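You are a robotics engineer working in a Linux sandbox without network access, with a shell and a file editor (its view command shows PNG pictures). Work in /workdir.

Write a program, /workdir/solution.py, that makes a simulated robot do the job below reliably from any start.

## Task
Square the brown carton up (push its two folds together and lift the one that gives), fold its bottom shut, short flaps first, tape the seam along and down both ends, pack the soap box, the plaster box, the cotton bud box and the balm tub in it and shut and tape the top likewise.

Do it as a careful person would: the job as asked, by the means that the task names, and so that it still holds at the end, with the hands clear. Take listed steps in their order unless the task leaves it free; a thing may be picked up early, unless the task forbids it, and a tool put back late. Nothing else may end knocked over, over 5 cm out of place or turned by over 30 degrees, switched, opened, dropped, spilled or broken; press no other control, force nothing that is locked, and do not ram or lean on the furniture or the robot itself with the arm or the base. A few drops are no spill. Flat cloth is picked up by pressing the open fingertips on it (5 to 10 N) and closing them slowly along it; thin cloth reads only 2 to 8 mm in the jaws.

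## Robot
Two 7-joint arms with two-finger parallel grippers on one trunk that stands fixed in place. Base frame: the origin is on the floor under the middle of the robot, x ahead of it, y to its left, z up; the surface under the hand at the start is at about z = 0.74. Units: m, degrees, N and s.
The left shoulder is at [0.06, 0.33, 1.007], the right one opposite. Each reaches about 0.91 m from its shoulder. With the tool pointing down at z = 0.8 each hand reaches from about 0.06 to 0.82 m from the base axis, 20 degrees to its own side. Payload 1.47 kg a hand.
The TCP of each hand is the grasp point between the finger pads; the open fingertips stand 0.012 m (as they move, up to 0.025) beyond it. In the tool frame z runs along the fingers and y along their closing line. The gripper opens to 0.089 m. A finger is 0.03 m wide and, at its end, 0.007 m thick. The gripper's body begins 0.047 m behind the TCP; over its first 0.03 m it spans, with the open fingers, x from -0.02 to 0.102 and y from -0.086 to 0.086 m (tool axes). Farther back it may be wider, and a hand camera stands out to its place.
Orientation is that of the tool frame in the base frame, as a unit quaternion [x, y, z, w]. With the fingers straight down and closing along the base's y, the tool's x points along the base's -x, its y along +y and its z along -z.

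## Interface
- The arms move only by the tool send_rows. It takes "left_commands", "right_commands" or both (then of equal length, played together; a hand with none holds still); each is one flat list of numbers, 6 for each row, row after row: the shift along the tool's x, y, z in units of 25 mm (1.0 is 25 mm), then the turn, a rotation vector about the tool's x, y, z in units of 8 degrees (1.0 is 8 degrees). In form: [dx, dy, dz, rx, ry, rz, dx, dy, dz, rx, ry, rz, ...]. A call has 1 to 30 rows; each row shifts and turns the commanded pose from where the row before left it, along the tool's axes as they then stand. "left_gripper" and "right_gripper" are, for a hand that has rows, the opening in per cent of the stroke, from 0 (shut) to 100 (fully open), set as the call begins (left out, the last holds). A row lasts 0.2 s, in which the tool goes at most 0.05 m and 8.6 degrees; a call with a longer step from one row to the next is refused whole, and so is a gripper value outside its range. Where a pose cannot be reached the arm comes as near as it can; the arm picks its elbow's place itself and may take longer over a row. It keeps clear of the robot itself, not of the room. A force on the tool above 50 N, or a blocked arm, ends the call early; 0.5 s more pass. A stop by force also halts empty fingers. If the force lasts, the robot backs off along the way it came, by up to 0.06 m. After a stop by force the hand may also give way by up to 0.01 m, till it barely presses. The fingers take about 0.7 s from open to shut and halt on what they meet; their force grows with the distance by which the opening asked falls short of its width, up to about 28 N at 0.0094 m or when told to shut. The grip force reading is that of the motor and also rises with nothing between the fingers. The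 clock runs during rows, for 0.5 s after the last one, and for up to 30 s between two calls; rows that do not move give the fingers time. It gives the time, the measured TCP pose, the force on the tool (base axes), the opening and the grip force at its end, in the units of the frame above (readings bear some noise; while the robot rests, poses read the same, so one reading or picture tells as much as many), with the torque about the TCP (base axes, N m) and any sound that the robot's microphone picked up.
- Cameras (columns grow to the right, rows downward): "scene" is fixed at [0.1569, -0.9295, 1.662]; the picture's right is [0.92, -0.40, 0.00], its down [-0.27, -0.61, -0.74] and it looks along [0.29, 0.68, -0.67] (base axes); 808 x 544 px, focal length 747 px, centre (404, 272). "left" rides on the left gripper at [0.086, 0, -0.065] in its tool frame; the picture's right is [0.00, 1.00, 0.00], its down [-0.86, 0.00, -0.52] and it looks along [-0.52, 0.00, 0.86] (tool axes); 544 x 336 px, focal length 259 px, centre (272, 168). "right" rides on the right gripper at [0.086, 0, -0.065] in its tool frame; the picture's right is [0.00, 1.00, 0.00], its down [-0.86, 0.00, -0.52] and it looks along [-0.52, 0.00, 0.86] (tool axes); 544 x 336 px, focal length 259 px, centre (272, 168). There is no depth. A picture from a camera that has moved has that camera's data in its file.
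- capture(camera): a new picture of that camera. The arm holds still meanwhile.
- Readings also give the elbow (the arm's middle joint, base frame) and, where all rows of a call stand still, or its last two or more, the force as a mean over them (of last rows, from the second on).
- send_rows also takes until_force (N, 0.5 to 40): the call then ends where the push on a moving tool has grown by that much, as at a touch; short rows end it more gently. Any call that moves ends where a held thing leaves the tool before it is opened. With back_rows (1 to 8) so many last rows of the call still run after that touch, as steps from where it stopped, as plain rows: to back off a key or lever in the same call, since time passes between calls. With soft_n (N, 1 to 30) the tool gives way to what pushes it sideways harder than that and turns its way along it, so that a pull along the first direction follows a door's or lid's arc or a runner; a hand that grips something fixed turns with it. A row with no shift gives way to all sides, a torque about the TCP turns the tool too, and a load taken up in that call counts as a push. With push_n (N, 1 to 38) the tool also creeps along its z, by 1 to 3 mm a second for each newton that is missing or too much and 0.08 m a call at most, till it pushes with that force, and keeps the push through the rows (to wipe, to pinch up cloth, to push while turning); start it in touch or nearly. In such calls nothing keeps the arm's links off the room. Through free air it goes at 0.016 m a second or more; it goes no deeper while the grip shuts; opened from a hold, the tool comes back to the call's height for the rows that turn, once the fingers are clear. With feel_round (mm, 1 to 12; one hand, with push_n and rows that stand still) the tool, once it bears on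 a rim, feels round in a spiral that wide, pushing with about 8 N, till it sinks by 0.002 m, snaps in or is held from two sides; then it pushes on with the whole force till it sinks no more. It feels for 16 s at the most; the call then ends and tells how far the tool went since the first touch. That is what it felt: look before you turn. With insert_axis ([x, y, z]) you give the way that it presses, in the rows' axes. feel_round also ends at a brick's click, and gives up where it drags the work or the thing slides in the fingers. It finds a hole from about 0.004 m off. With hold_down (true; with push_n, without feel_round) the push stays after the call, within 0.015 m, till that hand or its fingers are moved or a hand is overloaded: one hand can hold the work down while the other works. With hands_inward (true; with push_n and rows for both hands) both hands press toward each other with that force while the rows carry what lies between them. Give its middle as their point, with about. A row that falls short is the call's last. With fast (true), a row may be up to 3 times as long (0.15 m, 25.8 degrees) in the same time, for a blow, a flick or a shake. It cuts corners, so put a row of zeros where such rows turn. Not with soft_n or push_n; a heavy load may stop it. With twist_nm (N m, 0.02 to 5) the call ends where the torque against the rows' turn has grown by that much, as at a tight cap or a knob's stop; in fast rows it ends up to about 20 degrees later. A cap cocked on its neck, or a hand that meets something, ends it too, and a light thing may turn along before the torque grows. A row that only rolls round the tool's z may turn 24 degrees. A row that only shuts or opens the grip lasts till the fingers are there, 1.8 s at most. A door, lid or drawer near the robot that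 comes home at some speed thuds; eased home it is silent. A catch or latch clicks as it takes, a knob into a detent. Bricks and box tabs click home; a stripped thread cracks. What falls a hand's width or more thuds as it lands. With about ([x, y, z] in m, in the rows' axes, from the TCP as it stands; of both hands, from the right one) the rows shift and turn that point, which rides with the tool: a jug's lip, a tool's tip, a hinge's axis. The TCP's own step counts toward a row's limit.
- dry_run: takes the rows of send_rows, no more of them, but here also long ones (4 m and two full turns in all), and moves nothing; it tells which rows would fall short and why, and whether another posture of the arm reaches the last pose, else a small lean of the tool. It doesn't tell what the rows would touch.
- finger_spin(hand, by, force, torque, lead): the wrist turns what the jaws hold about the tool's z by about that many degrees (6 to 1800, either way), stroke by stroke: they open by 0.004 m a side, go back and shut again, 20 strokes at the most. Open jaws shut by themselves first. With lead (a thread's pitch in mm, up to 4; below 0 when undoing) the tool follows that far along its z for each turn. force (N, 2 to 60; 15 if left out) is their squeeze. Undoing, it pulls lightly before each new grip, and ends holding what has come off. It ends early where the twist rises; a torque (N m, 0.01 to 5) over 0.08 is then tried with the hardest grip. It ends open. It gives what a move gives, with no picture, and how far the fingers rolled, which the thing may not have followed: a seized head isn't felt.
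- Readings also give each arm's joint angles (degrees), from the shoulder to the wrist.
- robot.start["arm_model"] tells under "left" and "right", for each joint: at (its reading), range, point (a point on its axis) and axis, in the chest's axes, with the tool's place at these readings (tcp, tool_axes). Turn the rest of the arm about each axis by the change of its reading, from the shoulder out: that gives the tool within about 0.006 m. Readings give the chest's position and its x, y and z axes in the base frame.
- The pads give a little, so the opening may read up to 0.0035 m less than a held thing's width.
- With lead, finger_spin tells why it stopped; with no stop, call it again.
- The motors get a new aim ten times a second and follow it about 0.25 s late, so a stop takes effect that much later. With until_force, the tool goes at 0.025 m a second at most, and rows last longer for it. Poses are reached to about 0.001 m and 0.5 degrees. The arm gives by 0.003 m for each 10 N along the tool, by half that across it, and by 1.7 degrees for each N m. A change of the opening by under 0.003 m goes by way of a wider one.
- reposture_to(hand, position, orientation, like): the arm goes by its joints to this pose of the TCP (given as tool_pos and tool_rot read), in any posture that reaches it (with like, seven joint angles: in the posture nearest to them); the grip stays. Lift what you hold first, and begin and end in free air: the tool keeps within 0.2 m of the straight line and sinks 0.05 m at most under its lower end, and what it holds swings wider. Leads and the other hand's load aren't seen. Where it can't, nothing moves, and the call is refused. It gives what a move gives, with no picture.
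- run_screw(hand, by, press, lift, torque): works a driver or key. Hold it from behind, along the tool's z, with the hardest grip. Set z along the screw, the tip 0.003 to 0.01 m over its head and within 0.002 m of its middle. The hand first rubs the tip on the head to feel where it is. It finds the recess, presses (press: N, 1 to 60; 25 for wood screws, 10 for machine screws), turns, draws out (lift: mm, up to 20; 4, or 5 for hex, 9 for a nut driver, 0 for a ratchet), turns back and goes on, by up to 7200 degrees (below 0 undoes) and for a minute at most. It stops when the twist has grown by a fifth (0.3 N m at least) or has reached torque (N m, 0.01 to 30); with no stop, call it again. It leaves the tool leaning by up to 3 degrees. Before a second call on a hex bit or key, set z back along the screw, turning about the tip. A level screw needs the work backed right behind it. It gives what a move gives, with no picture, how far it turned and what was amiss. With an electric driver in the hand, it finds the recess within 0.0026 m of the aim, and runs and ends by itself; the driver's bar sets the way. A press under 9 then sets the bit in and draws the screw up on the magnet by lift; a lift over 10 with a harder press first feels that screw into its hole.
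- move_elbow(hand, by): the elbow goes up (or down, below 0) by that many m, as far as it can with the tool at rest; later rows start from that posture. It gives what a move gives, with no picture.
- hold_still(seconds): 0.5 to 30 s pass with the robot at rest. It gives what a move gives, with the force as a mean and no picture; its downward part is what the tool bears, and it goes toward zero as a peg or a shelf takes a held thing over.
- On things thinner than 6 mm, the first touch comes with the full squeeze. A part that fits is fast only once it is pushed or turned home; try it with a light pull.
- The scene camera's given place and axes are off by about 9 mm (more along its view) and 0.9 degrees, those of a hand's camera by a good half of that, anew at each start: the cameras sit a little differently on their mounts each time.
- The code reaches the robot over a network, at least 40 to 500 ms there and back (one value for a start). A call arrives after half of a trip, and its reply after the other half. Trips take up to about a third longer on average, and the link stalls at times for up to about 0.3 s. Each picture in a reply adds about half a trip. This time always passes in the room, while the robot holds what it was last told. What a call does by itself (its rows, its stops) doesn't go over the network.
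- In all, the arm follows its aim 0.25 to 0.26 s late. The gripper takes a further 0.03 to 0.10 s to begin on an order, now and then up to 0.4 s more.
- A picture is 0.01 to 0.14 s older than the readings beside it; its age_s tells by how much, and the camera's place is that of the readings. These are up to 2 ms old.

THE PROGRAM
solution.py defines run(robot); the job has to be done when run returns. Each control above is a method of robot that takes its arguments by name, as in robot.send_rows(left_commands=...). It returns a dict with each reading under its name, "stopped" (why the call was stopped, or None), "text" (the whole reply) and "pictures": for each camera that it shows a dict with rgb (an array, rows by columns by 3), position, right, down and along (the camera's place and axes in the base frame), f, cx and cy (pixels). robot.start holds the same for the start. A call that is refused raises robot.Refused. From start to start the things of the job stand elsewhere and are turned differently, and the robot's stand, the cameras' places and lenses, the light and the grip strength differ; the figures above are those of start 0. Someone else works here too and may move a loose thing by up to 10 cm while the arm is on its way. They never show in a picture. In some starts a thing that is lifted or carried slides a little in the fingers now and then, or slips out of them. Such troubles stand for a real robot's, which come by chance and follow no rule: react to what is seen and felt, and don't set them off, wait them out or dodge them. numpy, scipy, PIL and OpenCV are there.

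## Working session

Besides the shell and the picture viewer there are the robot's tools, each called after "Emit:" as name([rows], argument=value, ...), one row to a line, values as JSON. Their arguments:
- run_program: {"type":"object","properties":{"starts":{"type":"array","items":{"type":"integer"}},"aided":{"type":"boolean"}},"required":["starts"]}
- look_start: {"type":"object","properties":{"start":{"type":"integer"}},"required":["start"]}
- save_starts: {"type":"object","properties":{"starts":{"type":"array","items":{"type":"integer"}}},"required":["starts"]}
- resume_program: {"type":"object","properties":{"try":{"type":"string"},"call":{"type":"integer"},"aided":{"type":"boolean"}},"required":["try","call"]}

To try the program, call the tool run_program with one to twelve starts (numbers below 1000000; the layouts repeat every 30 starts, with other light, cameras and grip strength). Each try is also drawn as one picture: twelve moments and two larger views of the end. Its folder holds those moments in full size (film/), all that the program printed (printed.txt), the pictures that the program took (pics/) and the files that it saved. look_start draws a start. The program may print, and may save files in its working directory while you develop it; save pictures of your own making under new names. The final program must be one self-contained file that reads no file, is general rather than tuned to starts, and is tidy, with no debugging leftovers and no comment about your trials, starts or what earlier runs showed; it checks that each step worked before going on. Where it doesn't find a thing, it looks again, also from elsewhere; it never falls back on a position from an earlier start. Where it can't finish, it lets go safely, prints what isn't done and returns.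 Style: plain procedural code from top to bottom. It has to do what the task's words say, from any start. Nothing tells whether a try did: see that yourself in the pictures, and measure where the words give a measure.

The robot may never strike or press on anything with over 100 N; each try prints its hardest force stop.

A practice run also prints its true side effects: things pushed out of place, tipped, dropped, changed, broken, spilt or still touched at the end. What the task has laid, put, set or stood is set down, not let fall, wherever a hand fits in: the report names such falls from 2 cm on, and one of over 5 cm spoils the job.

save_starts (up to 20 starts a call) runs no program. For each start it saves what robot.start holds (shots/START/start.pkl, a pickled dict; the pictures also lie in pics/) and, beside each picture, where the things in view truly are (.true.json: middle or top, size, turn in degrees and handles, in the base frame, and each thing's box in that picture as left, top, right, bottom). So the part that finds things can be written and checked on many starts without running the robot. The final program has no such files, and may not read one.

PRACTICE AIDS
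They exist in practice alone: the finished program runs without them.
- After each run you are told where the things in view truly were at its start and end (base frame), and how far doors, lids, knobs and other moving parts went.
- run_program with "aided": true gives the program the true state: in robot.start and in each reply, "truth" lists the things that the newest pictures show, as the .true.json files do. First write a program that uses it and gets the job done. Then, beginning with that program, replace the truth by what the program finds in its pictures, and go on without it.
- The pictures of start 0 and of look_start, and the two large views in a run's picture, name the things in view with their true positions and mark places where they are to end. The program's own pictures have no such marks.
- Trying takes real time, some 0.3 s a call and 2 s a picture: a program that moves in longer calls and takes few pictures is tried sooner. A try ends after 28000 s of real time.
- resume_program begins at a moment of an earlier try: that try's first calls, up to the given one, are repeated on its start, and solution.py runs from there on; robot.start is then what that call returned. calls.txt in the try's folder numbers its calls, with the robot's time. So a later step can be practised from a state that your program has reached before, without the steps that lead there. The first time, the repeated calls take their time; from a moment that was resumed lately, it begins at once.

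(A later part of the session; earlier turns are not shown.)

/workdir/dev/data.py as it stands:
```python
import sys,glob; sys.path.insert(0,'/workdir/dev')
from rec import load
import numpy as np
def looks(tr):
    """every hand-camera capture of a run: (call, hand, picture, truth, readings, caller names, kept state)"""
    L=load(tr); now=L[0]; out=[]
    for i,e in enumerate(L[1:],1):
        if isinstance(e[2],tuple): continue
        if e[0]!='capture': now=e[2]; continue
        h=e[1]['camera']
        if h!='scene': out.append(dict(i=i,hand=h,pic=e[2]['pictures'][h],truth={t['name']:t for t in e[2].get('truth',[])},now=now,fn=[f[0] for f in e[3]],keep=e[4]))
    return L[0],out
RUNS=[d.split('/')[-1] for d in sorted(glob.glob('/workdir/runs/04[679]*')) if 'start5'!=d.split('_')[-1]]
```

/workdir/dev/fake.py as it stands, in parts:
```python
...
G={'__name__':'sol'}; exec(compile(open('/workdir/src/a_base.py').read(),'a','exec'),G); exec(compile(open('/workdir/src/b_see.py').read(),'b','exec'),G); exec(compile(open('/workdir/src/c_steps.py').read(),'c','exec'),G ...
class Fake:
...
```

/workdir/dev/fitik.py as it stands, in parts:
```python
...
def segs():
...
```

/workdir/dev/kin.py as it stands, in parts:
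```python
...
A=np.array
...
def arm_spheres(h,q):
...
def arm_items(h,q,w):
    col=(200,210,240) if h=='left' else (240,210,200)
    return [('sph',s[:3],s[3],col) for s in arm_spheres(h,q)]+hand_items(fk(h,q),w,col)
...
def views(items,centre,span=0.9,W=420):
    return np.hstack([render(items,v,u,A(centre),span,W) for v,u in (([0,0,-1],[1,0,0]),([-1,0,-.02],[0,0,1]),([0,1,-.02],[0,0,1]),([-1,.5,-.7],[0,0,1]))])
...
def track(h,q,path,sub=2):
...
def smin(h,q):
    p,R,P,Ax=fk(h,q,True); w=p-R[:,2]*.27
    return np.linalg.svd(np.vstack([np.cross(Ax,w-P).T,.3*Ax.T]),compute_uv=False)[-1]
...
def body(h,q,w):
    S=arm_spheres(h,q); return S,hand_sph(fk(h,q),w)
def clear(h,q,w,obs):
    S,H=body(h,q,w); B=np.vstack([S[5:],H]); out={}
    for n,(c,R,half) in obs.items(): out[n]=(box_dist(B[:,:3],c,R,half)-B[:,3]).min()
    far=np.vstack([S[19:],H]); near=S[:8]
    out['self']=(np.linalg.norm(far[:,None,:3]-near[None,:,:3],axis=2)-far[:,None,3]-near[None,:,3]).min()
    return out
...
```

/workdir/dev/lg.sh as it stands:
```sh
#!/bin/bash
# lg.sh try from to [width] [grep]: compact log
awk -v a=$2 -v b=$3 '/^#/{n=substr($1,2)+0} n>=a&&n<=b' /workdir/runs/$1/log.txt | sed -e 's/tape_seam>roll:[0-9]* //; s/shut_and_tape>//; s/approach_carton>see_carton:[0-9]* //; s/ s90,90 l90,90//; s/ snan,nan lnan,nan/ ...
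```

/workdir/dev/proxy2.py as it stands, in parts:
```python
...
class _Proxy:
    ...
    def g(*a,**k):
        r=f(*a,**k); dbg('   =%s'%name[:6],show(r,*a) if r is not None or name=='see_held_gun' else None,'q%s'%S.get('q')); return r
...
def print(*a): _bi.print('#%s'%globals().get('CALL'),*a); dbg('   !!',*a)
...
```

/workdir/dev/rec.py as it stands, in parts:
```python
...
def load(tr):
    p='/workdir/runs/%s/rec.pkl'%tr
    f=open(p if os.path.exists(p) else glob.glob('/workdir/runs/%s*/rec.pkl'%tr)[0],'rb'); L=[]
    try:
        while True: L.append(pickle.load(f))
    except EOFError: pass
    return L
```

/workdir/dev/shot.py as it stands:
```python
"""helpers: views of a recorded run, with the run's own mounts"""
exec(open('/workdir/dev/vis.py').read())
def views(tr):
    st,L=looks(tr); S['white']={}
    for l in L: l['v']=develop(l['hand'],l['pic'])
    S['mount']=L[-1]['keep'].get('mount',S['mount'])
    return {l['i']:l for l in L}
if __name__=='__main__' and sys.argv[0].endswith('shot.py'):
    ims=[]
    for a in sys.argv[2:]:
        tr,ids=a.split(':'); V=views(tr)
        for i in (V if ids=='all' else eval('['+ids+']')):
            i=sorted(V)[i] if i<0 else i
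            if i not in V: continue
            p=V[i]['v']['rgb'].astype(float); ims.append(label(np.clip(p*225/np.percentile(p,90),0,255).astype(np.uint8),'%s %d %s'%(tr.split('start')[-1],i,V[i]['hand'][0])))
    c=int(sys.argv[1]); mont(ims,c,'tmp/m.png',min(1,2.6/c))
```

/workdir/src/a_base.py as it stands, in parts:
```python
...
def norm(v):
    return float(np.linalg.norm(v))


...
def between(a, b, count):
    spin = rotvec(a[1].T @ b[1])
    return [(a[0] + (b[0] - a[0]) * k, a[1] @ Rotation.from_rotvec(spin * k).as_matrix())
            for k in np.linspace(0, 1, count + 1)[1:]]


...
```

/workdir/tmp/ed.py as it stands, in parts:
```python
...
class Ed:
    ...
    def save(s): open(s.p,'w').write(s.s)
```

```bash
cd /workdir; ls runs/054_start68 runs/054_start68/film; cat dev/rec.py dev/clr.py dev/fake.py; sed -n 1,200p dev/kin.py
```

```text
runs/054_start68:
calls.txt
film
film.png
log.txt
pics
printed.txt
rec.pkl
solution.py

runs/054_start68/film:
00_0s.png
01_23s.png
02_53s.png
03_117s.png
04_148s.png
05_220s.png
06_273s.png
07_340s.png
08_424s.png
09_584s.png
10_739s.png
11_873s.png
import pickle,glob,os
def load(tr):
    p='/workdir/runs/%s/rec.pkl'%tr
    f=open(p if os.path.exists(p) else glob.glob('/workdir/runs/%s*/rec.pkl'%tr)[0],'rb'); L=[]
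    try:
        while True: L.append(pickle.load(f))
    except EOFError: pass
    return L
# clr.py try cx cy [thr]: clearances of the arms along a recorded run
import sys; sys.path.insert(0,'/workdir/dev')
from kin import *; from rec import load
def walk(tr):
    L=load(tr); prev=L[0]
    for i,(name,kw,rep,fr,keep) in enumerate(L[1:],1):
        if name=='capture' or isinstance(rep,tuple): continue
        Q={}
        for h in ('left','right'):
            q0=A(prev[h+'_joint angles']); q1=A(rep[h+'_joint angles'])
            if name=='send_rows' and h+'_commands' in kw and np.abs(q1-q0).max()>8 and not rep['stopped']:
                p,R=fk(h,q0); path=[]
                for r in np.reshape(kw[h+'_commands'],(-1,6)):
                    p=p+R@r[:3]*.025; R=R@Rot.from_rotvec(np.radians(r[3:]*8)).as_matrix(); path.append((p,R))
                qs=A(track(h,q0,path,1)); qs=qs+np.linspace(0,1,len(qs)+1)[1:,None]*(q1-qs[-1]); qs=np.vstack([q0,qs])
                Q[h]=[qs[int(round(k*(len(qs)-1)))] for k in np.linspace(0,1,7)[1:]]
            else: Q[h]=[q0+(q1-q0)*k for k in np.linspace(0,1,7)[1:]]
        yield i,fr,Q,rep,max(np.abs(A(prev[h+'_joint angles'])-rep[h+'_joint angles']).max() for h in Q)
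        prev=rep
if __name__=='__main__':
    c=(float(sys.argv[2]),float(sys.argv[3])); thr=float(sys.argv[4]) if len(sys.argv)>4 else .02
    obs={k:v for k,v in room(c).items() if k in('cab','basket','shelf','leaflet','stand')}
    for i,fr,Q,rep,mv in walk(sys.argv[1]):
        if mv<3: continue
        m={}
        for k in range(6) if mv>8 else [5]:
            for h in Q:
                for n,d in clear(h,Q[h][k],rep[h+'_width'],obs).items(): m[h[0]+n]=min(m.get(h[0]+n,9),d)
            m['arms']=min(m.get('arms',9),between(Q['left'][k],Q['right'][k],rep['left_width'],rep['right_width']))
        bad={n:int(d*1000) for n,d in m.items() if d<thr}
        if bad: print('#%d'%i,'>'.join(f[0] for f in fr[-2:]),bad)
# fake.py cx cy [thr]: run the steps on a kinematic stand-in, print reach and clearance trouble
import sys,traceback; sys.path.insert(0,'/workdir/dev')
import kin as K, numpy as np
from scipy.spatial.transform import Rotation as Rot
A=np.array
G={'__name__':'sol'}; exec(compile(open('/workdir/src/a_base.py').read(),'a','exec'),G); exec(compile(open('/workdir/src/b_see.py').read(),'b','exec'),G); exec(compile(open('/workdir/src/c_steps.py').read(),'c','exec'),G)
class Fake:
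    class Refused(Exception): pass
    def __init__(s,c,thr):
        s.start=dict(K._d); s.q={h:A(K._d[h+'_joint angles']) for h in ('left','right')}; s.w={h:.089 for h in s.q}
        s.cmd={h:(A(K._d[h+'_tool_pos']),Rot.from_quat(K._d[h+'_tool_rot']).as_matrix()) for h in s.q}
        s.obs={k:v for k,v in K.room(c).items() if k in('cab','basket','shelf','leaflet','stand')}; s.thr=thr; s.bad={}; s.t=0; s.calls=0
    def where(s):
        fr=[f for f in traceback.extract_stack() if f.filename=='c' and f.name not in('run','<lambda>','shut_and_tape','attempt')]
        return '>'.join('%s:%d'%(f.name,f.lineno) for f in fr[:1])+' '+G['S'].get('box',{}).get('stance','')[:2]
    def check(s,hands):
        m={}
        for h in hands:
            for n,d in K.clear(h,s.q[h],s.w[h],s.obs).items(): m[h[0]+n]=d*1000-s.thr
            mg=K.margin([s.q[h]]); m[h[0]+'J%d'%(mg.argmin()+1)]=mg.min()-6
            m[h[0]+'sing']=K.smin(h,s.q[h])*1000-45
        m['arms']=K.between(s.q['left'],s.q['right'],s.w['left'],s.w['right'])*1000-s.thr
        for n,d in m.items():
            if d<0: b=s.bad.setdefault(s.where(),{}); b[n]=min(b.get(n,99),int(d+(6 if 'J' in n else 45 if 'sing' in n else s.thr)))
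    def reply(s,text=''):
        r={'stopped':None,'text':text}; s.calls+=1
        for h,side in (('left',1),('right',-1)):
            r.update({h+'_tool_pos':s.cmd[h][0],h+'_tool_rot':Rot.from_matrix(s.cmd[h][1]).as_quat(),h+'_joint angles':s.q[h],h+'_moment':np.zeros(3),
                      h+'_width':max(s.w[h],.022) if h=='right' else s.w[h]+.006,h+'_contact_force':A([0,12*side,12.])})
        return r
    def send_rows(s,**kw):
        hands=[h for h in s.q if h+'_commands' in kw]; rows={h:np.reshape(kw[h+'_commands'],(-1,6)) for h in hands}
        for h in hands:
            if h+'_gripper' in kw: s.w[h]=kw[h+'_gripper']*.00089
            assert len(rows[h])<=30 and np.linalg.norm(rows[h][:,:3],axis=1).max()<=2 and np.linalg.norm(rows[h][:,3:],axis=1).max()<=1.07,s.where()
        n=len(rows[hands[0]]); s.t+=.2*n+.5
        for i in range(n):
            for h in hands:
                p,R=s.cmd[h]; r=rows[h][i]; s.cmd[h]=(p+R@r[:3]*.025,R@Rot.from_rotvec(np.radians(r[3:]*8)).as_matrix())
                s.q[h]=K.track(h,s.q[h],[s.cmd[h]],1)[-1]
                e=np.linalg.norm(K.fk(h,s.q[h])[0]-s.cmd[h][0])
                if e>.004: s.bad.setdefault(s.where(),{})[h[0]+'REACH']=int(e*1000)
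            if i%2 or i==n-1: s.check(hands)
        return s.reply()
    def reposture_to(s,hand,position,orientation,like):
        s.cmd[hand]=(A(position),Rot.from_quat(orientation).as_matrix()); q0=s.q[hand]; q1=K.ik(hand,s.cmd[hand],like)[0]; s.t+=3
        for k in np.linspace(0,1,7)[1:]:
            s.q[hand]=q0+(q1-q0)*k; s.check([hand])
            z=K.hand_sph(K.fk(hand,s.q[hand]),s.w[hand]); z=(z[:,2]-z[:,3]).min()
            if z<.9: b=s.bad.setdefault(s.where(),{}); b[hand[0]+'lowswing']=min(b.get(hand[0]+'lowswing',9999),int(z*1000))
        return s.reply()
    def hold_still(s,seconds): s.t+=seconds; return s.reply()
def setup(c,goods=None,gun=(.06,-.41,5)):
    S=G['S']; X,Y,Z=np.eye(3); turn=G['turn']
    def see_carton(hands=None,*a,**k): return S['box']
    def flat(*a): return dict(mid=A([c[0],c[1]-.075,.745]),u=Y,v=X,angle=2.,stance='lying',bottom=np.zeros(4),top=np.zeros(4))
    def see_held(*a,**k):
        tau=88; Gm=np.column_stack([[K.cd(tau),0,K.sd(tau)],[0,-1,0],[K.sd(tau),0,-K.cd(tau)]]); S['held']=(A([0,0,.0245])-Gm@G['GUN_GRIP'],Gm)
    def good_in(view,name,floor):
        if floor>.7465: return S['box']['mid'],np.eye(3)
        i=list(G['GOODS']).index(name); o,yaw=goods or ((.015,.265),-90)
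        return A([c[0]+o[0],c[1]+o[1],.76])+turn(Z,yaw+90)@[(-.06,.06)[i>1],(.045,-.045)[i%2],0],turn(Z,yaw)
    last={}
    def roller_state(box,lean):
        p,R=S['right']; at=p+R@(S['held'][0]+S['held'][1]@G['ROLLER'])-box['mid']; s=-at@box['u']; h=at[2]-G['HALF_H']
        a=last.get('a',0); f=last.get('f',0)
        if a==0 and h>-.002: a=25
        if a==90 and s>.118: f=0
        return dict(s=s,height=h,aside=0,lean=lean,angle=a,force=f*(K.sd(a)*Z+K.cd(a)*box['u']))
    roll=G['roll']
    def froll(box,state,by,angle,push,lean=None):
        last.update(a=angle,f=push); return roll(box,state,by,angle,push,lean)
    def seam():
        last.clear(); return seam0()
    seam0=G['tape_seam']
    G.update(see_carton=see_carton,carton_in=flat,calibrate=flat,photo=lambda h:None,coloured=lambda *a:None,blobs=lambda *a:[],gun_guesses=lambda v:[],see_held_gun=see_held,good_in=good_in,roller_state=roller_state,roll=froll,tape_seam=seam,
             gun_in=lambda *a,**k:(A([c[0]+gun[0],c[1]+gun[1],.769]),turn(Z,gun[2])))
if __name__=='__main__':
    c=(float(sys.argv[1]),float(sys.argv[2])); setup(c,gun=eval(sys.argv[4]) if len(sys.argv)>4 else (.06,-.41,5)); r=Fake(c,float(sys.argv[3]) if len(sys.argv)>3 else 15)
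    try: G['run'](r)
    except Exception: print(traceback.format_exc()[-600:])
    print(c,'time %.0f calls %d'%(r.t,r.calls))
    for k,v in r.bad.items(): print('  ',k,' '.join('%s=%d'%x for x in v.items()))
import numpy as np, pickle, cv2
from scipy.spatial.transform import Rotation as Rot
from PIL import Image
np.set_printoptions(precision=3, suppress=True, linewidth=170)
A=np.array
_d=pickle.load(open('/workdir/shots/0/start.pkl','rb')); AM=_d['arm_model']; CH=A([0,0,1.007])
def rotm(ax,a):
    x,y,z=ax; K=A([[0,-z,y],[z,0,-x],[-y,x,0]]); return np.eye(3)+np.sin(a)*K+(1-np.cos(a))*K@K
def fk(h,q,full=False):
    m=AM[h]; R=np.eye(3); t=np.zeros(3); P=[];Ax=[];Fr=[]
    for i in range(7):
        ax=A(m['axis'][i]); ax=ax/np.linalg.norm(ax); p=A(m['point'][i])+CH
        P.append(R@p+t); Ax.append(R@ax)
        Ri=rotm(ax,np.radians(q[i]-m['at'][i])); t=t+R@(p-Ri@p); R=R@Ri; Fr.append((R,t))
    tcp=R@(A(m['tcp'])+CH)+t; Rt=R@A(m['tool_axes']).T
    return (tcp,Rt,A(P),A(Ax)) if full else (tcp,Rt)
LIM=A(AM['left']['range'])
def ik(h,pose,q,it=60,null=0.0,qn=None):
    q=A(q,float)
    for k in range(it):
        p,R,P,Ax=fk(h,q,True)
        e=np.r_[pose[0]-p,0.3*Rot.from_matrix(pose[1]@R.T).as_rotvec()]
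        if np.linalg.norm(e)<2e-4 and (k>8 or not null): break
        J=np.vstack([np.cross(Ax,p-P).T,0.3*Ax.T])
        Jp=J.T@np.linalg.inv(J@J.T+1e-4*np.eye(6)); dq=Jp@e
        if null and k<8:
            mid=LIM.mean(1) if qn is None else qn; u=(q-mid)/(LIM[:,1]-LIM[:,0])*2
            dq+=(np.eye(7)-Jp@J)@(-null*u**3)
        dq*=min(1,0.3/np.abs(dq).max()); q=np.clip(q+np.degrees(dq),LIM[:,0]+3,LIM[:,1]-3)
    return q,np.linalg.norm(e)
def sols(h,pose,n=30,seed=0):
    rs=np.random.RandomState(seed); out=[]
    for i in range(n):
        q0=A([rs.uniform(-30,60),rs.uniform(-30,50),rs.uniform(-40,40),rs.uniform(50,140),rs.uniform(-170,170),rs.uniform(-60,150),rs.uniform(-170,170)])
        q,e=ik(h,pose,q0,100,0.3)
        if e<1e-3: out.append(q)
    return out
def box_pts(lo,hi,s=0.012):
    g=[np.linspace(a,b,max(2,int(np.ceil((b-a)/s))+1)) for a,b in zip(lo,hi)]
    X=np.stack(np.meshgrid(*g,indexing='ij'),-1).reshape(-1,3)
    return X[((X==A(lo))|(X==A(hi))).any(1)]
def tipz(w): return float(np.interp(w,[0,.0127,.036,.0623,.089],[.0243,.0251,.0246,.0208,.0123]))
def hand_boxes(w):
    t=tipz(w); B=[]
    for s in (-1,1):
        a,b=sorted((s*w/2,s*(w/2+.007))); B.append(('tip',[-.015,a,t-.045],[.015,b,t]))
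        a,b=sorted((s*w/2,s*(w/2+.0125))); B.append(('finger',[-.009,a,t-.052],[.009,b,t-.012]))
        a,b=sorted((s*(w/2+.002),s*(w/2+.03))); B.append(('knuckle',[-.008,a,-.047-w*.1],[.008,b,t-.054]))
        k=.052+w/.089*.034; a,b=sorted((s*.03,s*k)); B.append(('knuckle',[-.007,a,-.047-w*.4],[.007,b,-.042-w*.12]))
    B+=[('body',[-.025,-.051,-.08],[.025,.051,-.047]),('body',[-.033,-.051,-.125],[.033,.051,-.08]),('body',[-.038,-.045,-.18],[.038,.045,-.125]),
        ('box',[-.06,-.018,-.127],[-.03,.018,-.086]),('cam',[.077,-.014,-.104],[.114,.014,-.068]),('cam',[.035,-.006,-.135],[.08,.006,-.098])]
    return B
def hand_pts(pose,w):
    B=hand_boxes(w); P=[box_pts(lo,hi) for _,lo,hi in B]
    return np.vstack(P)@pose[1].T+pose[0], sum([[b[0]]*len(p) for b,p in zip(B,P)],[])
def arm_spheres(h,q):
    p,R,P,Ax=fk(h,q,True); S=[]
    def seg(a,b,r0,r1,n=5):
        for t in np.linspace(0,1,n): S.append(np.r_[a+(b-a)*t,r0+(r1-r0)*t])
    seg(P[0]-[0,0,.25],P[0],.063,.065); seg(P[0],P[2],.068,.058); seg(P[2],P[3],.06,.065,2)
    d=Ax[4]*np.sign(Ax[4]@(P[4]-P[3])); k=P[4]-d*0.3425
    seg(P[3],k+d*.09,.062,.055,4); seg(k+d*.09,P[4],.052,.052,7)
    w=P[6]-R[:,2]*0.097; seg(P[4],w,.052,.045,3); seg(w,P[6],.045,.04,4)
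    return A(S)
def box_dist(X,c,R,half):
    L=np.abs((X-c)@R)-half; return np.linalg.norm(np.maximum(L,0),axis=1)+np.minimum(L.max(1),0)
# ---- drawing: items are ('box',c,R,half,colour) or ('sph',c,r,colour)
def hand_items(pose,w,col=(200,200,210)):
    return [('box',pose[0]+pose[1]@((A(lo)+hi)/2),pose[1],(A(hi)-lo)/2,col if n=='body' else (60,60,60)) for n,lo,hi in hand_boxes(w)]
def arm_items(h,q,w):
    col=(200,210,240) if h=='left' else (240,210,200)
    return [('sph',s[:3],s[3],col) for s in arm_spheres(h,q)]+hand_items(fk(h,q),w,col)
def gun_items(c,R):
    it=[('box',c+R@[-.094,-.019,0],R,A([.06,.01,.015]),(200,40,40))]
    for (x,y,r,col) in ((.0345,.008,.0545,(200,130,40)),(.1415,-.0505,.012,(30,30,30))):
        for a in (0,30,60):
            it.append(('box',c+R@[x,y,0],R@rotm([0,0,1],np.radians(a)),A([r*.966,r*.26,.026]),col)); it.append(('box',c+R@[x,y,0],R@rotm([0,0,1],np.radians(a+90)),A([r*.966,r*.26,.026]),col))
    it.append(('box',c+R@[.126,-.029,0],R@rotm([0,0,1],.8),A([.006,.001,.026]),(250,250,250))); return it
def render(items,view,up,centre,span,W=520):
    v=A(view,float); v/=np.linalg.norm(v); r=np.cross(v,up); r/=np.linalg.norm(r); d=np.cross(v,r); M=np.c_[r,d,v]; k=W/span
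    Z=np.full((W,W),9.); I=np.full((W,W,3),255,np.uint8); U,V=np.meshgrid((np.arange(W)-W/2)/k,(np.arange(W)-W/2)/k)
    for it in items:
        c=(it[1]-centre)@M; rad=it[2] if it[0]=='sph' else np.linalg.norm(it[3])
        sl=(slice(max(0,int((c[1]-rad)*k+W/2)),max(0,int((c[1]+rad)*k+W/2)+1)),slice(max(0,int((c[0]-rad)*k+W/2)),max(0,int((c[0]+rad)*k+W/2)+1)))
        u=U[sl]-c[0]; w=V[sl]-c[1]
        if u.size==0: continue
        if it[0]=='sph':
            s=rad**2-u*u-w*w; hit=s>0; z=-np.sqrt(np.maximum(s,0)); sh=.5+.5*(-z/rad)
        else:
            Rb=M.T@it[2]; o=u[...,None]*Rb[0]+w[...,None]*Rb[1]; dr=Rb[2]+1e-9
            t1=(-it[3]-o)/dr; t2=(it[3]-o)/dr; tn=np.minimum(t1,t2); z=tn.max(-1); hit=z<np.maximum(t1,t2).min(-1)
            sh=(.55+.45*np.abs(A([.3,.5,.81])@Rb))[tn.argmax(-1)]
        z=z+c[2]; m=hit&(z<Z[sl]); Z[sl][m]=z[m]; I[sl][m]=(sh[m][:,None]*A(it[-1])).astype(np.uint8)
    return I
def views(items,centre,span=0.9,W=420):
    return np.hstack([render(items,v,u,A(centre),span,W) for v,u in (([0,0,-1],[1,0,0]),([-1,0,-.02],[0,0,1]),([0,1,-.02],[0,0,1]),([-1,.5,-.7],[0,0,1]))])
def tool(z,x):
    z=A(z,float); z/=np.linalg.norm(z); x=A(x,float); x-=z*(x@z); x/=np.linalg.norm(x); return np.c_[x,np.cross(z,x),z]
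def RZ(d): return rotm([0,0,1],np.radians(d))
def RY(d): return rotm([0,1,0],np.radians(d))
def RX(d): return rotm([1,0,0],np.radians(d))
DOWN=np.diag([-1.,1,-1])
def sd(d): return np.sin(np.radians(d))
def cd(d): return np.cos(np.radians(d))
def track(h,q,path,sub=2):
    q=A(q,float); out=[]; p0,R0=fk(h,q)
    for p1,R1 in path:
        rv=Rot.from_matrix(R0.T@R1).as_rotvec(); n=int(max(sub,np.linalg.norm(p1-p0)/.02,np.linalg.norm(rv)/.07))
        for k in range(1,n+1):
            p=p0+(p1-p0)*k/n; R=R0@Rot.from_rotvec(rv*k/n).as_matrix()
            for it in range(2):
                pp,RR,P,Ax=fk(h,q,True); e=np.r_[p-pp,Rot.from_matrix(R@RR.T).as_rotvec()]
                J=np.vstack([np.cross(Ax,pp-P).T,Ax.T]); q=q+np.degrees(J.T@np.linalg.solve(J@J.T+1e-4*np.eye(6),e))
        p0,R0=p1,R1; out.append(q)
    return out
def elbow(h,q): return fk(h,q,True)[2][3]
def smin(h,q):
    p,R,P,Ax=fk(h,q,True); w=p-R[:,2]*.27
    return np.linalg.svd(np.vstack([np.cross(Ax,w-P).T,.3*Ax.T]),compute_uv=False)[-1]
def ikup(h,pose,q):
    """IK, then slide along the null space to the highest elbow"""
    q,e=ik(h,pose,q,100)
    if e>1e-3: return q,e
    for k in range(60):
        p,R,P,Ax=fk(h,q,True); J=np.vstack([np.cross(Ax,p-P).T,Ax.T]); n=np.linalg.svd(J)[2][-1]
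        cost=lambda q:-elbow(h,q)[2]+.02*(((q-LIM.mean(1))/(LIM[:,1]-LIM[:,0])*2)**8).sum()
        g=cost(q+n)-cost(q-n)
        if abs(g)<2e-5: break
        q,e=ik(h,pose,q-n*np.clip(g*4000,-6,6),20)
    return q,e
def sidepose(C,e,d,s,half,w=0.0623,a=24):
    n=-s*e; R=tool(cd(a)*n+sd(a)*d,-d)
    return C+s*e*half-R@[0.015,0,tipz(w)],R
X,Y,Z=np.eye(3)
def room(c):
    cx,cy=c; I=np.eye(3); lean=RY(36)
    return {'table':(A([cx+.165,cy-.06,.64]),I,A([.345,.62,.1])),'cab':(A([cx-.756,cy+.8,.89]),I,A([.3,.305,.11])),'basket':(A([cx-.656,cy+.8,1.05]),I,A([.16,.23,.06])),
      'shelf':(A([cx+.39,cy-.735,1.45]),I,A([.2,.5,.19])),'leaflet':(A([cx+.195+.0965,cy-.05,.8725]),lean,A([.003,.26,.164])),
      'goods':(A([cx+.015,cy+.31,.76]),I,A([.12,.12,.02])),'gun':(A([cx+.035,cy-.41,.769]),I,A([.18,.07,.029])),'stand':(A([-.1,0,.64]),I,A([.27,.45,.1]))}
def hand_sph(pose,w):
    t=tipz(w); L=[]
    for s in (-1,1):
        L+=[(x,s*(w/2+.003),z,.006) for x in (-.01,.01) for z in (t-.005,t-.025)]+[(0,s*(w/2+.015),t-.06,.014),(0,s*(.04+w*.38),-.047-w*.2,.012),(0,s*.028,-.07,.026),(0,s*.022,-.105,.033)]
    L+=[(0,0,-.15,.043),(-.042,0,-.106,.022),(.095,0,-.086,.023),(.055,0,-.115,.015)]
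    L=A(L); return np.c_[L[:,:3]@pose[1].T+pose[0],L[:,3]]
def body(h,q,w):
    S=arm_spheres(h,q); return S,hand_sph(fk(h,q),w)
def clear(h,q,w,obs):
    S,H=body(h,q,w); B=np.vstack([S[5:],H]); out={}
    for n,(c,R,half) in obs.items(): out[n]=(box_dist(B[:,:3],c,R,half)-B[:,3]).min()
    far=np.vstack([S[19:],H]); near=S[:8]
    out['self']=(np.linalg.norm(far[:,None,:3]-near[None,:,:3],axis=2)-far[:,None,3]-near[None,:,3]).min()
    return out
def between(qL,qR,wL,wR):
    a=np.vstack(body('left',qL,wL)); b=np.vstack(body('right',qR,wR))
    return (np.linalg.norm(a[:,None,:3]-b[None,:,:3],axis=2)-a[:,None,3]-b[None,:,3]).min()
def margin(Q): Q=A(Q); return np.minimum(Q-LIM[:,0],LIM[:,1]-Q).min(0)
def branches(h,pose):
    out=[]
    for q5,q6 in ((0,70),(80,70),(-80,70),(-80,-60),(0,-50)):
        for q7 in (-120,0,120):
            q,e=ik(h,pose,[15,20,0,120,q5,q6,q7],40)
            if e>1e-3 or any(np.abs(q-o)[4:].max()<70 for o in out): continue
            q,e=ikup(h,pose,q)
            if e>1e-3 or any(np.abs(q-o)[3:].max()<20 for o in out) or abs(q[2])>100: continue
            out.append(q)
    return out
```

```bash
cd /workdir; cat > tmp/arms.py <<'E'
import sys; sys.path.insert(0,'/workdir/dev')
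from kin import *; from rec import load
import glob,os
for tr in sys.argv[1:]:
    L=load(tr); segs=[]; cur=None
    for i,(name,kw,rep,fr,keep) in enumerate(L[1:],1):
        if name=='capture' or isinstance(rep,tuple): continue
        if any(f[0] in('tape_seam','bring_gun') for f in fr):
            qL,qR=A(rep['left_joint angles']),A(rep['right_joint angles'])
            a=np.vstack(body('left',qL,rep['left_width'])); b=np.vstack(body('right',qR,rep['right_width']))
            D=(np.linalg.norm(a[:,None,:3]-b[None,:,:3],axis=2)-a[:,None,3]-b[None,:,3]); ia,ib=np.unravel_index(D.argmin(),D.shape)
            if cur is None or i-cur[-1][0]>15: cur=[]; segs.append(cur)
            cur.append((i,D.min(),ia,ib,qL,qR,keep['box']['mid'],np.degrees(np.arctan2(keep['box']['v'][1],keep['box']['v'][0])),np.degrees(np.arctan2(keep['held'][1][2,0],keep['held'][1][0,0]))))
    for s in segs:
        m=min(s,key=lambda x:x[1]); print(tr,m[0],'d%.0f'%(m[1]*1e3),m[2],m[3],m[4].round(),m[5].round(),m[6][:2],'yaw%.0f tau%.0f'%m[7:])
E
python tmp/arms.py 054_start68 054_start27 054_start34 054_start66 054_start77 054_start84 054_start85 053_start82 051_start61; python - <<'E'
import sys; sys.path.insert(0,'/workdir/dev')
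from kin import *; from rec import load
L=load('054_start68'); rep=L[421][2]; print(rep['text'])
print(len(arm_spheres('left',rep['left_joint angles'])))
it=arm_items('left',A(rep['left_joint angles']),.06)+arm_items('right',A(rep['right_joint angles']),.022)+[('box',A([.405,-.087,.792]),np.eye(3),A([.078,.113,.052]),(200,150,90))]
Image.fromarray(views(it,[.3,0,1.05],1.0,400)).save('tmp/m.png')
E
```

```text
054_start68 118 d44 21 47 [ 59.  11.  -2. 121. -78.  22.  98.] [ 18.  -9.  24. 103.  -2.  73.  50.] [ 0.409 -0.134] yaw-8 tau101
054_start68 415 d-4 21 47 [  49.   13.    3.  127. -111.   17.  125.] [ 22.  -4.  26. 111.  -5.  61.  55.] [ 0.405 -0.087] yaw-3 tau102
054_start27 119 d43 21 47 [ 60.  11.  -4. 121. -77.  21.  97.] [ 23.  -8.  20. 102.  -2.  74.  50.] [ 0.408 -0.132] yaw-7 tau100
054_start27 429 d25 21 47 [  44.   14.    8.  126. -108.   18.  123.] [ 35.   3.  10. 101.   1.  70.  49.] [ 0.415 -0.087] yaw-3 tau93
054_start34 126 d66 21 47 [ 47.  18.   3. 112. -77.  17.  91.] [30.  5.  6. 89. -2. 75. 46.] [ 0.485 -0.133] yaw-8 tau99
054_start34 413 d36 21 47 [  38.   21.    8.  117. -111.   14.  119.] [36. 11.  4. 92. -2. 67. 47.] [ 0.489 -0.09 ] yaw-7 tau97
054_start66 118 d53 21 47 [ 60.  10.  -3. 121. -78.  21.  98.] [16. -6. 26. 99. -1. 76. 51.] [ 0.405 -0.133] yaw-8 tau99
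054_start66 407 d13 21 47 [  47.   14.    6.  127. -108.   19.  123.] [ 21.  -3.  26. 109.  -4.  62.  54.] [ 0.41  -0.086] yaw-5 tau101
054_start77 119 d41 21 47 [ 52.   7.   3. 125. -81.  20. 100.] [ 28.  -4.  18. 101.  -7.  71.  58.] [ 0.413 -0.111] yaw-9 tau103
054_start77 404 d17 21 47 [  54.   14.   -2.  126. -107.   17.  124.] [ 34.  -1.  12. 108.  -3.  63.  51.] [ 0.413 -0.091] yaw-2 tau99
054_start84 125 d74 22 39 [ 60.  10.  -3. 122. -78.  20.  98.] [26. -0. 13. 93.  5. 84. 48.] [ 0.413 -0.133] yaw-9 tau89
054_start84 476 d33 21 47 [  42.   13.    9.  127. -113.   17.  126.] [ 27.   3.  16. 102.   4.  69.  48.] [ 0.418 -0.089] yaw-6 tau90
054_start85 130 d46 21 47 [ 60.   9.  -4. 123. -79.  20.  98.] [ 20.  -5.  23. 100.  -1.  75.  53.] [ 0.405 -0.131] yaw-9 tau98
054_start85 505 d20 21 47 [  45.   13.    8.  128. -108.   19.  123.] [ 22.  -1.  25. 107.  -3.  63.  56.] [ 0.411 -0.093] yaw-8 tau99
053_start82 118 d62 21 47 [ 44.  15.   3. 116. -79.  14.  92.] [35. 13.  6. 78. -2. 82. 48.] [ 0.485 -0.108] yaw-7 tau96
053_start82 446 d30 21 47 [  36.   21.    9.  117. -109.   14.  118.] [38. 13.  3. 90. -2. 69. 48.] [ 0.49  -0.089] yaw-5 tau96
051_start61 120 d45 21 47 [ 60.  10.  -4. 121. -78.  21.  98.] [-22. -14.  58. 102.  11.  75.  42.] [ 0.406 -0.134] yaw-8 tau98
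051_start61 396 d4 21 47 [  50.   13.    2.  127. -110.   16.  126.] [ -8.  -4.  54. 110.   0.  62.  52.] [ 0.404 -0.088] yaw-6 tau98
time_s: 814.0
left_tool_pos: [0.4045, -0.1174, 0.8691]
left_tool_rot: [0.881, -0.245, 0.389, 0.112]
left_contact_force: [-0.6, 0.1, 10.9]
left_moment: [-0.02, 0.0, 0.0]
left_width: 0.0602
left_gripper_force: 2.1
left_joint angles: [49.1, 13.6, 3.0, 126.4, -111.0, 16.6, 125.8]
left_elbow: [0.1355, 0.2369, 1.281]
right_tool_pos: [0.4084, 0.0326, 1.0538]
right_tool_rot: [0.992, -0.033, 0.107, -0.058]
right_contact_force: [0.2, 5.2, -5.3]
right_moment: [1.23, 0.0, 0.05]
right_width: 0.0225
right_gripper_force: 27.8
right_joint angles: [21.8, -6.3, 25.0, 113.0, -2.5, 59.7, 51.9]
right_elbow: [0.0684, -0.3048, 1.3042]
right hand out of reach, approached as far as the arm can: row 2 (row 2: the arm would meet the other arm; short by 0.006 m and 0.0 degrees)
right joints allow a turn about the tool's z of: [30.0, 0.0]
chest position: [-0.0001, 0.0, 1.007]
chest axes: [[1.0, 0.0, 0.0001], [0.0, 1.0, -0.0002], [-0.0001, 0.0002, 1.0]]
heard: snap, rip
30
```

View /workdir/tmp/m.png

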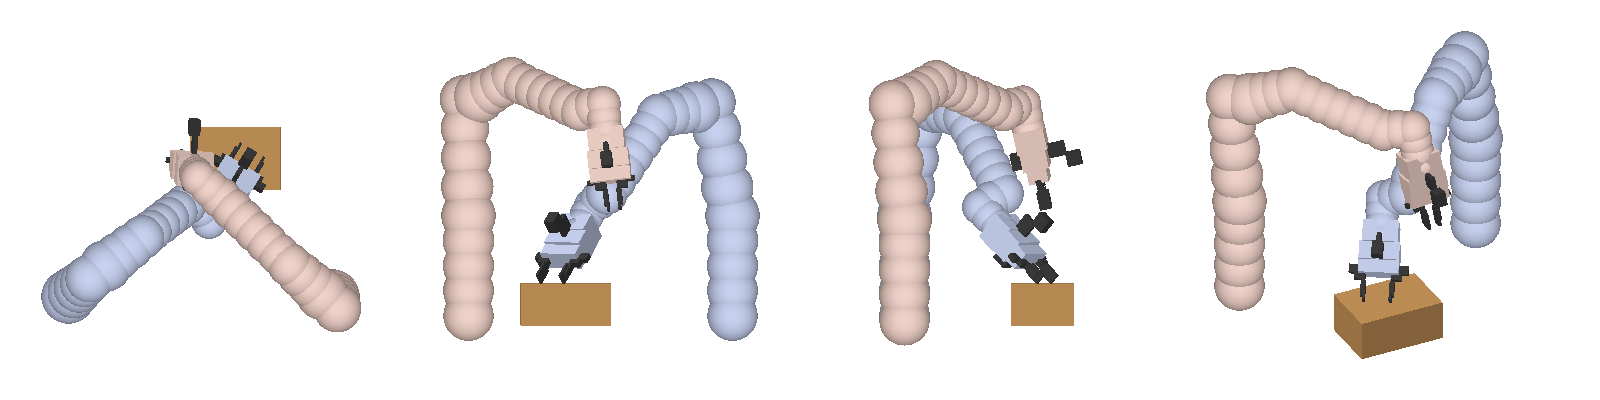

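```bash
cd /workdir; cat > tmp/s20.py <<'E'
import sys; sys.path.insert(0,'/workdir/dev')
from fake import *
S=G['S']; r=Fake((.4,0),15); S['robot']=r
sd,cd=K.sd,K.cd; X,Y,Z=np.eye(3)
def gun_sph(box,pose):
    o=pose[0]+pose[1]@S['held'][0]; R=pose[1]@S['held'][1]
    P=[(x,-.017,0,.018) for x in np.linspace(-.14,-.03,6)]+[(.0368+.032*cd(a),.0095+.032*sd(a),z,.022) for a in range(0,360,45) for z in(-.008,.008)]+[(.142,-.0505,z,.014) for z in(-.017,.017)]+[(.11,-.03,z,.02) for z in(-.012,.012)]
    P=A(P); return np.c_[P[:,:3]@R.T+o,P[:,3]]
def dist(a,b): return (np.linalg.norm(a[:,None,:3]-b[None,:,:3],axis=2)-a[:,None,3]-b[None,:,3]).min()
def ev(mid,yaw,az,el,s0=-.031,tau=102,lean=86,stance='upright'):
    u=G['turn'](Z,yaw)@Y; box=dict(mid=A(mid),u=u,v=np.cross(u,Z))
    def fn(box):
        back=sd(az)*box['u']-cd(az)*box['v']; return G['tool_axes'](-sd(el)*back-cd(el)*Z,-back)
    G['from_near']=fn
    S['held']=G['held']([0,0,.028,tau,0,0])
    pl=G['on_seam'](box,s0,-.005); p0=G['shifted'](G['on_seam'](box,s0,.11),Y*.12-box['v']*.09)
    q=G['posture']('left',p0,G['FROM_NEAR']); qL=K.track('left',q,[pl],6)[-1]
    pr=G['gun_at'](box,-.12,-.06,lean)['right']; qR=G['posture']('right',pr,(0,65,50))
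    d=[];g=[]
    for s,h in((-.12,-.06),(-.12,0),(-.11,.012),(-.085,.012)):
        pr=G['gun_at'](box,s,h,lean)['right']; qR=K.track('right',qR,[pr],3)[-1]
        d.append(K.between(qL,qR,.06,.022)); g.append(dist(gun_sph(box,pr),np.vstack(K.body('left',qL,.06))))
    out=K.track('left',qL,[G['shifted'](pl,Z*.03-box['v']*.12)],5)[-1]
    sf=K.clear('left',out,.06,{})['self']
    return 'az%d el%d lean%d arms%s gun%s q%s out%s self%.0f sing%.0f'%(az,el,lean,(A(d)*1e3).round(),(A(g)*1e3).round(),qL.round(),out.round(),sf*1e3,1e3*min(K.smin('left',qL),K.smin('left',out)))
if __name__=='__main__':
  for mid,yaw in(((.405,-.087,.792),-3),((.43,-.087,.792),-3),((.405,-.11,.792),-3),((.405,-.135,.866),-8)):
    print(mid)
    for az,el in((28,47),(20,47),(28,55),(20,55),(35,55),(35,47)): print('  ',ev(mid,yaw,az,el))
E
python tmp/s20.py
```

```text
(0.405, -0.087, 0.792)
   az28 el47 lean86 arms[-4. 26. 35. 41.] gun[45. 46. 43. 26.] q[  47.   13.    6.  127. -109.   18.  124.] out[ 55.  -2.  13. 141. -90.  26. 118.] self134 sing82
   az20 el47 lean86 arms[12. 37. 44. 53.] gun[64. 66. 54. 30.] q[ 54.  13.   2. 128. -97.  24. 121.] out[ 63.  -0.  10. 140. -82.  34. 119.] self139 sing96
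   az28 el55 lean86 arms[18. 44. 52. 61.] gun[57. 58. 46. 21.] q[  54.   13.    2.  130. -125.   25.  143.] out[  63.   -1.    9.  144. -104.   34.  133.] self129 sing103
   az20 el55 lean86 arms[33. 55. 62. 68.] gun[62. 63. 50. 28.] q[  59.   13.    0.  130. -112.   31.  137.] out[ 68.   1.   8. 141. -93.  41. 131.] self134 sing116
   az35 el55 lean86 arms[ 8. 36. 45. 53.] gun[54. 55. 43. 19.] q[  57.   13.   -3.  129. -141.   20.  152.] out[  66.   -3.    2.  144. -116.   27.  137.] self127 sing91
   az35 el47 lean86 arms[-17.  16.  24.  25.] gun[26. 27. 25. 22.] q[  38.   14.   13.  126. -121.   13.  127.] out[  46.   -2.   19.  142. -100.   19.  120.] self133 sing71
(0.43, -0.087, 0.792)
   az28 el47 lean86 arms[-1. 30. 39. 42.] gun[45. 46. 44. 26.] q[  43.   16.    7.  124. -110.   16.  122.] out[ 50.   0.  14. 140. -93.  24. 118.] self139 sing79
   az20 el47 lean86 arms[15. 42. 49. 57.] gun[64. 66. 54. 30.] q[ 50.  16.   3. 125. -98.  22. 120.] out[ 58.   1.  10. 138. -84.  32. 118.] self142 sing94
   az28 el55 lean86 arms[21. 48. 56. 65.] gun[57. 58. 46. 21.] q[  51.   15.    2.  127. -128.   23.  143.] out[  60.    0.    8.  142. -108.   31.  134.] self134 sing100
   az20 el55 lean86 arms[36. 59. 66. 72.] gun[62. 63. 50. 28.] q[  54.   15.    2.  127. -114.   29.  137.] out[ 63.   2.   9. 140. -96.  39. 131.] self138 sing113
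   az35 el55 lean86 arms[10. 41. 49. 53.] gun[54. 55. 43. 19.] q[  56.   15.   -5.  125. -145.   18.  155.] out[  66.   -1.   -2.  142. -120.   25.  139.] self133 sing87
   az35 el47 lean86 arms[-14.  21.  24.  25.] gun[25. 27. 24. 23.] q[  33.   17.   15.  123. -122.   12.  126.] out[  41.   -0.   20.  139. -103.   17.  120.] self139 sing69
(0.405, -0.11, 0.792)
   az28 el47 lean86 arms[-2. 29. 39. 43.] gun[45. 46. 44. 26.] q[  51.   16.    4.  124. -105.   18.  121.] out[ 59.   2.  11. 137. -89.  28. 117.] self144 sing83
   az20 el47 lean86 arms[13. 40. 48. 57.] gun[64. 66. 54. 30.] q[ 57.  16.   0. 124. -94.  25. 119.] out[ 65.   4.   8. 135. -81.  35. 118.] self149 sing100
   az28 el55 lean86 arms[19. 46. 55. 65.] gun[57. 58. 46. 21.] q[  56.   16.    2.  126. -122.   26.  140.] out[  65.    2.    8.  139. -102.   35.  132.] self139 sing105
   az20 el55 lean86 arms[34. 57. 64. 71.] gun[62. 63. 50. 28.] q[  61.   16.   -0.  126. -108.   32.  135.] out[ 70.   4.   8. 137. -92.  42. 130.] self145 sing118
   az35 el55 lean86 arms[ 7. 37. 47. 53.] gun[54. 55. 43. 19.] q[  55.   15.   -0.  126. -136.   20.  148.] out[  65.    1.    5.  140. -113.   28.  135.] self137 sing93
   az35 el47 lean86 arms[-14.  21.  25.  26.] gun[25. 26. 25. 23.] q[  44.   17.    8.  123. -116.   13.  124.] out[ 52.   1.  14. 138. -97.  21. 118.] self143 sing71
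(0.405, -0.135, 0.866)
   az28 el47 lean86 arms[33. 60. 66. 67.] gun[56. 56. 50. 26.] q[ 47.  10.   8. 123. -84.  14.  95.] out[ 54.  -6.  15. 136. -71.  23.  94.] self147 sing72
   az20 el47 lean86 arms[42. 77. 81. 81.] gun[64. 66. 54. 30.] q[ 56.  10.   2. 122. -78.  22.  98.] out[ 64.  -4.   9. 134. -68.  33.  99.] self153 sing94
   az28 el55 lean86 arms[39. 71. 75. 76.] gun[57. 58. 46. 21.] q[  50.    9.    6.  124. -110.   18.  122.] out[ 57.  -7.  13. 138. -91.  27. 114.] self143 sing84
   az20 el55 lean86 arms[55. 91. 96. 95.] gun[62. 63. 50. 28.] q[ 58.  10.   1. 124. -98.  26. 118.] out[ 67.  -5.   9. 136. -83.  37. 114.] self148 sing103
   az35 el55 lean86 arms[25. 51. 57. 58.] gun[47. 47. 43. 19.] q[  37.   10.   16.  122. -123.   12.  127.] out[  44.   -8.   22.  138. -100.   17.  117.] self142 sing70
   az35 el47 lean86 arms[28. 47. 53. 55.] gun[37. 37. 35. 26.] q[ 36.  11.  16. 123. -89.   8.  93.] out[ 42.  -7.  22. 138. -73.  14.  89.] self143 sing55
```

```bash
cd /workdir; for s in 27 34 53 66 68 77 84 85; do echo "== $s"; grep -E "=carton|=calib" runs/054_start$s/log.txt | grep -oE "q[0-9]+$" | tr -d q | tr '\n' ' '; echo; done; for a in "84 304 307" "84 365 368" "85 210 213" "85 231 234" "85 365 368" "85 76 79"; do set -- $a; bash dev/lg.sh 054_start$1 $2 $3 250; done
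```

```text
== 27
144 518 135 240 233 169 249 232 128 90 178 145 177 209 146 133 167 186 169 199 198 165 75 141 
== 34
150 536 139 267 258 177 235 215 190 78 137 140 241 237 156 147 166 116 129 228 188 244 69 185 
== 53
150 546 144 211 209 191 194 158 109 86 110 125 152 149 162 147 178 284 291 289 289 
== 66
122 534 129 314 316 181 261 223 182 84 176 181 153 158 148 143 153 163 170 227 200 199 68 158 
== 68
129 497 140 250 238 149 234 201 203 82 191 179 193 169 172 104 129 187 177 214 170 259 175 239 91 47 67 19 
== 77
111 560 111 192 201 180 231 239 180 90 105 111 162 147 149 91 94 108 133 206 189 228 68 180 
== 84
93 518 141 235 213 166 270 240 95 98 127 124 193 212 129 104 141 84 235 96 80 234 84 224 194 118 82 175 
== 85
97 515 122 172 178 160 153 126 236 162 143 89 93 84 125 81 125 85 126 137 129 126 152 83 266 91 126 165 144 172 76 144 
#304 pack>approach_carton:590 t594 L[410,-60,984] F[0,0,0] w49 R[407,-314,972] F[0,0,0] w60 bud[411,-56,969] y-1 t0
#305 PIC left
#306 PIC right =carton None q84 !! Trouble: the carton is not where it should be
#307 let_go:1141 t597 L[410,-61,1020] F[0,0,0] w49 bud[410,-57,1004] y-1 t0

#365 pack>approach_carton:590 t698 L[408,-62,984] F[-1,0,-1] w51 R[403,-316,972] F[0,0,0] w89 bal[408,-62,969] y-2 t0
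#366 PIC left
#367 PIC right =carton None q80 !! Trouble: the carton is not where it should be
#368 let_go:1141 t701 L[408,-61,1019] F[0,-1,0] w51 bal[408,-60,1004] y-2 t0

#210 quarter_turn>approach_carton:590 t435 L[432,95,971] F[0,-1,0] w52 R[377,-354,972] F[0,0,-1] w52
#211 PIC left
#212 PIC right =carton None q84 !! Trouble: the carton is not where it should be
#213 let_go:1141 t438 L[436,124,992] F[0,-1,0] w52

#231 quarter_turn>approach_carton:590 t471 L[438,95,970] F[1,1,0] w52 R[372,-352,971] F[0,0,0] w52
#232 PIC left
#233 PIC right =carton None q81 !! Trouble: the carton is not where it should be
#234 let_go:1141 t474 L[442,124,992] F[-1,0,-1] w52

#365 pack>approach_carton:590 t698 L[414,-59,985] F[0,-1,-1] w49 R[405,-314,972] F[0,1,0] w60 bud[415,-54,970] y-2 t0
#366 PIC left
#367 PIC right =carton None q83 !! Trouble: the carton is not where it should be
#368 let_go:1141 t701 L[413,-59,1020] F[0,0,-1] w49 bud[414,-54,1004] y-2 t0

#76 fold_short_flaps>approach_carton:590 t193 L[407,32,1057] F[0,1,0] w0 R[404,-297,1057] F[0,0,1] w0
#77 PIC left
#78 PIC right =carton B[406,-126,866] y-0 W89 bo f86,10,-3,-1 q126 !! Trouble: a short flap does not stay down
#79 look_down>swing:263 t198 L[366,74,1090] F[-1,0,0] w0 q50,-32,2,135,-27,60,61
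```

```bash
cd /workdir; cat dev/vis.py; python dev/shot.py 4 054_start84:305,306,366,367 054_start85:211,212,232,233,77,78 054_start68:357,358
```

```text
"""offline harness for the seeing layer"""
import sys,os,pickle; sys.path.insert(0,'/workdir/dev')
from data import *
import cv2
src=open('/workdir/src/a_base.py').read()+(open('/workdir/src/b_see.py').read() if os.path.exists('/workdir/src/b_see.py') else '')
t=open('/workdir/src/b_truth.py').read(); src+=t[t.index('def true_box'):t.index('def see_carton')]
exec(compile(src,'see','exec'),globals())
def cached(tr):
    p='/workdir/tmp/looks_%s.pkl'%tr
    if not os.path.exists(p): pickle.dump(looks(tr),open(p,'wb'))
    return pickle.load(open(p,'rb'))
def mont(ims,cols,out='tmp/m.png',sc=1):
    ims=[cv2.resize(i,(int(544*sc),int(336*sc)),interpolation=cv2.INTER_AREA) for i in ims]
    while len(ims)%cols: ims.append(ims[0]*0)
    cv2.imwrite('/workdir/'+out,np.vstack([np.hstack(ims[i:i+cols]) for i in range(0,len(ims),cols)])[...,::-1])
def label(im,s):
    cv2.putText(im,s,(4,22),0,.7,(0,0,0),4); cv2.putText(im,s,(4,22),0,.7,(255,255,0),2); return im
def tbox(T):
    b=true_box(T)
    if b is None: return None
    # lying with the top toward the robot cannot be told from u alone: take the top axis from a wall
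    for e in ('bottom','top'): b[e]=[T.get('brown carton %s %s flap'%(n,e),{}).get('now',np.nan) for n in ('left','right','front','back')]
    return b
def tgood(T,n):
    g=T.get(n)
    return (np.array(g['centre']),turn(Z,g['yaw'])) if g and g['tilt']<3 else None
def fill_flaps(L):
    """true carton for each look, with unlisted flaps carried over from neighbours"""
    last=dict(bottom=[0]*4,top=[0]*4)
    for k,l in enumerate(L):
        T=dict(l['truth'])
        for o in L[max(k-1,0):k+2]:
            if abs(o['i']-l['i'])==1: T.update(o['truth'])
        b=l['box']=tbox(T); l['T']=T
        if b:
            for e in last: b[e]=last[e]=[y if np.isnan(x) else x for x,y in zip(b[e],last[e])]
def draw(view,parts,im=None,col=(0,255,0)):
    im=view['rgb'].copy() if im is None else im
    for p in parts: cv2.polylines(im,[cv2.convexHull(np.int32(16*project(view,p)-8))],True,col,1,cv2.LINE_AA,4)
    return im
S['mount']={h:np.zeros(6) for h in HANDS}
S['white']={}
def marks_img(view,parts,field,reach=6,gain=4):
    im=view['rgb'].copy(); im=(im*.8).astype(np.uint8); im[field>0]=(im[field>0]*[1.25,1.2,1]).clip(0,255); im[field==0]=(im[field==0]*[1,1,2]).clip(0,255)
    a,b,sh,n,at=outline(view,parts)
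    if len(at):
        o=edge_offsets(field,at,n,reach)
        for p,k,d in zip(at,n,o):
            if np.isfinite(d): cv2.line(im,tuple(np.int32(p*16)),tuple(np.int32((p+k*d*gain)*16)),(0,255,0) if d>0 else (255,0,255),1,cv2.LINE_AA,4)
            else: cv2.circle(im,tuple(np.int32(p*16)),16,(255,0,0),-1,cv2.LINE_AA,4)
    return im
NAMES=['%s wall'%n for n in ('left','right','front','back')]+['%s %s flap'%(n,e) for e in ('bottom','top') for n in ('left','right','front','back')]
def better(b,T):
    idx=[];P=[]
    for k,n in enumerate(NAMES):
        t=T.get('brown carton'+('' if n=='front wall' else ' '+n))
        if t: idx.append(k); P.append(t['centre'])
    def mk(p): u=turn(Z,p[3])@Y; return dict(b,mid=p[:3],u=u,v=np.cross(u,Z))
    r=least_squares(lambda p:(np.array([x.mean(0) for x in carton_shape(mk(p))])[idx]-P).ravel(),[*b['mid'],-np.degrees(np.arctan2(b['u'][0],b['u'][1]))])
    o=mk(r.x); o['rms']=r.fun.std(); return o
_ff=fill_flaps
def fill_flaps(L):
    _ff(L)
    for l in L:
        if l['box']: l['box']=better(l['box'],l['T'])
class Cam:
    def capture(s,camera): return {'pictures':{camera:s.pic}}
S['robot']=Cam()
def develop(h,pic):
    S['robot'].pic=pic; v=photo(h); v['rgb']=pic['rgb']; return v
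def marks_img(view,parts,field,reach=6,gain=4):
    im=view['rgb'].copy(); im=(im*.8).astype(np.uint8); im[field>0]=(im[field>0]*[1.25,1.2,1]).clip(0,255); im[field==0]=(im[field==0]*[1,1,2]).clip(0,255)
    w,n=outline(view,parts)
    if len(w):
        at=project(view,w@np.vstack(parts)); o,_=edges(field,at,n,reach)
        for p,k,d in zip(at,n,o):
            if np.isfinite(d): cv2.line(im,tuple(np.int32(p*16)),tuple(np.int32((p+k*d*gain)*16)),(0,255,0) if d>0 else (255,0,255),1,cv2.LINE_AA,4)
            else: cv2.circle(im,tuple(np.int32(p*16)),16,(255,0,0),-1,cv2.LINE_AA,4)
    return im
def yaw(u): return -np.degrees(np.arctan2(u[0],u[1]))
def prep(tr):
    M=pickle.load(open('/workdir/tmp/mounts.pkl','rb')); st,L=cached(tr); fill_flaps(L); S['white']={}; S['mount']={h:M[tr,h] for h in HANDS}
    for l in L: l['v']=develop(l['hand'],l['pic'])
    return st,L
np.set_printoptions(suppress=True,linewidth=200)
```

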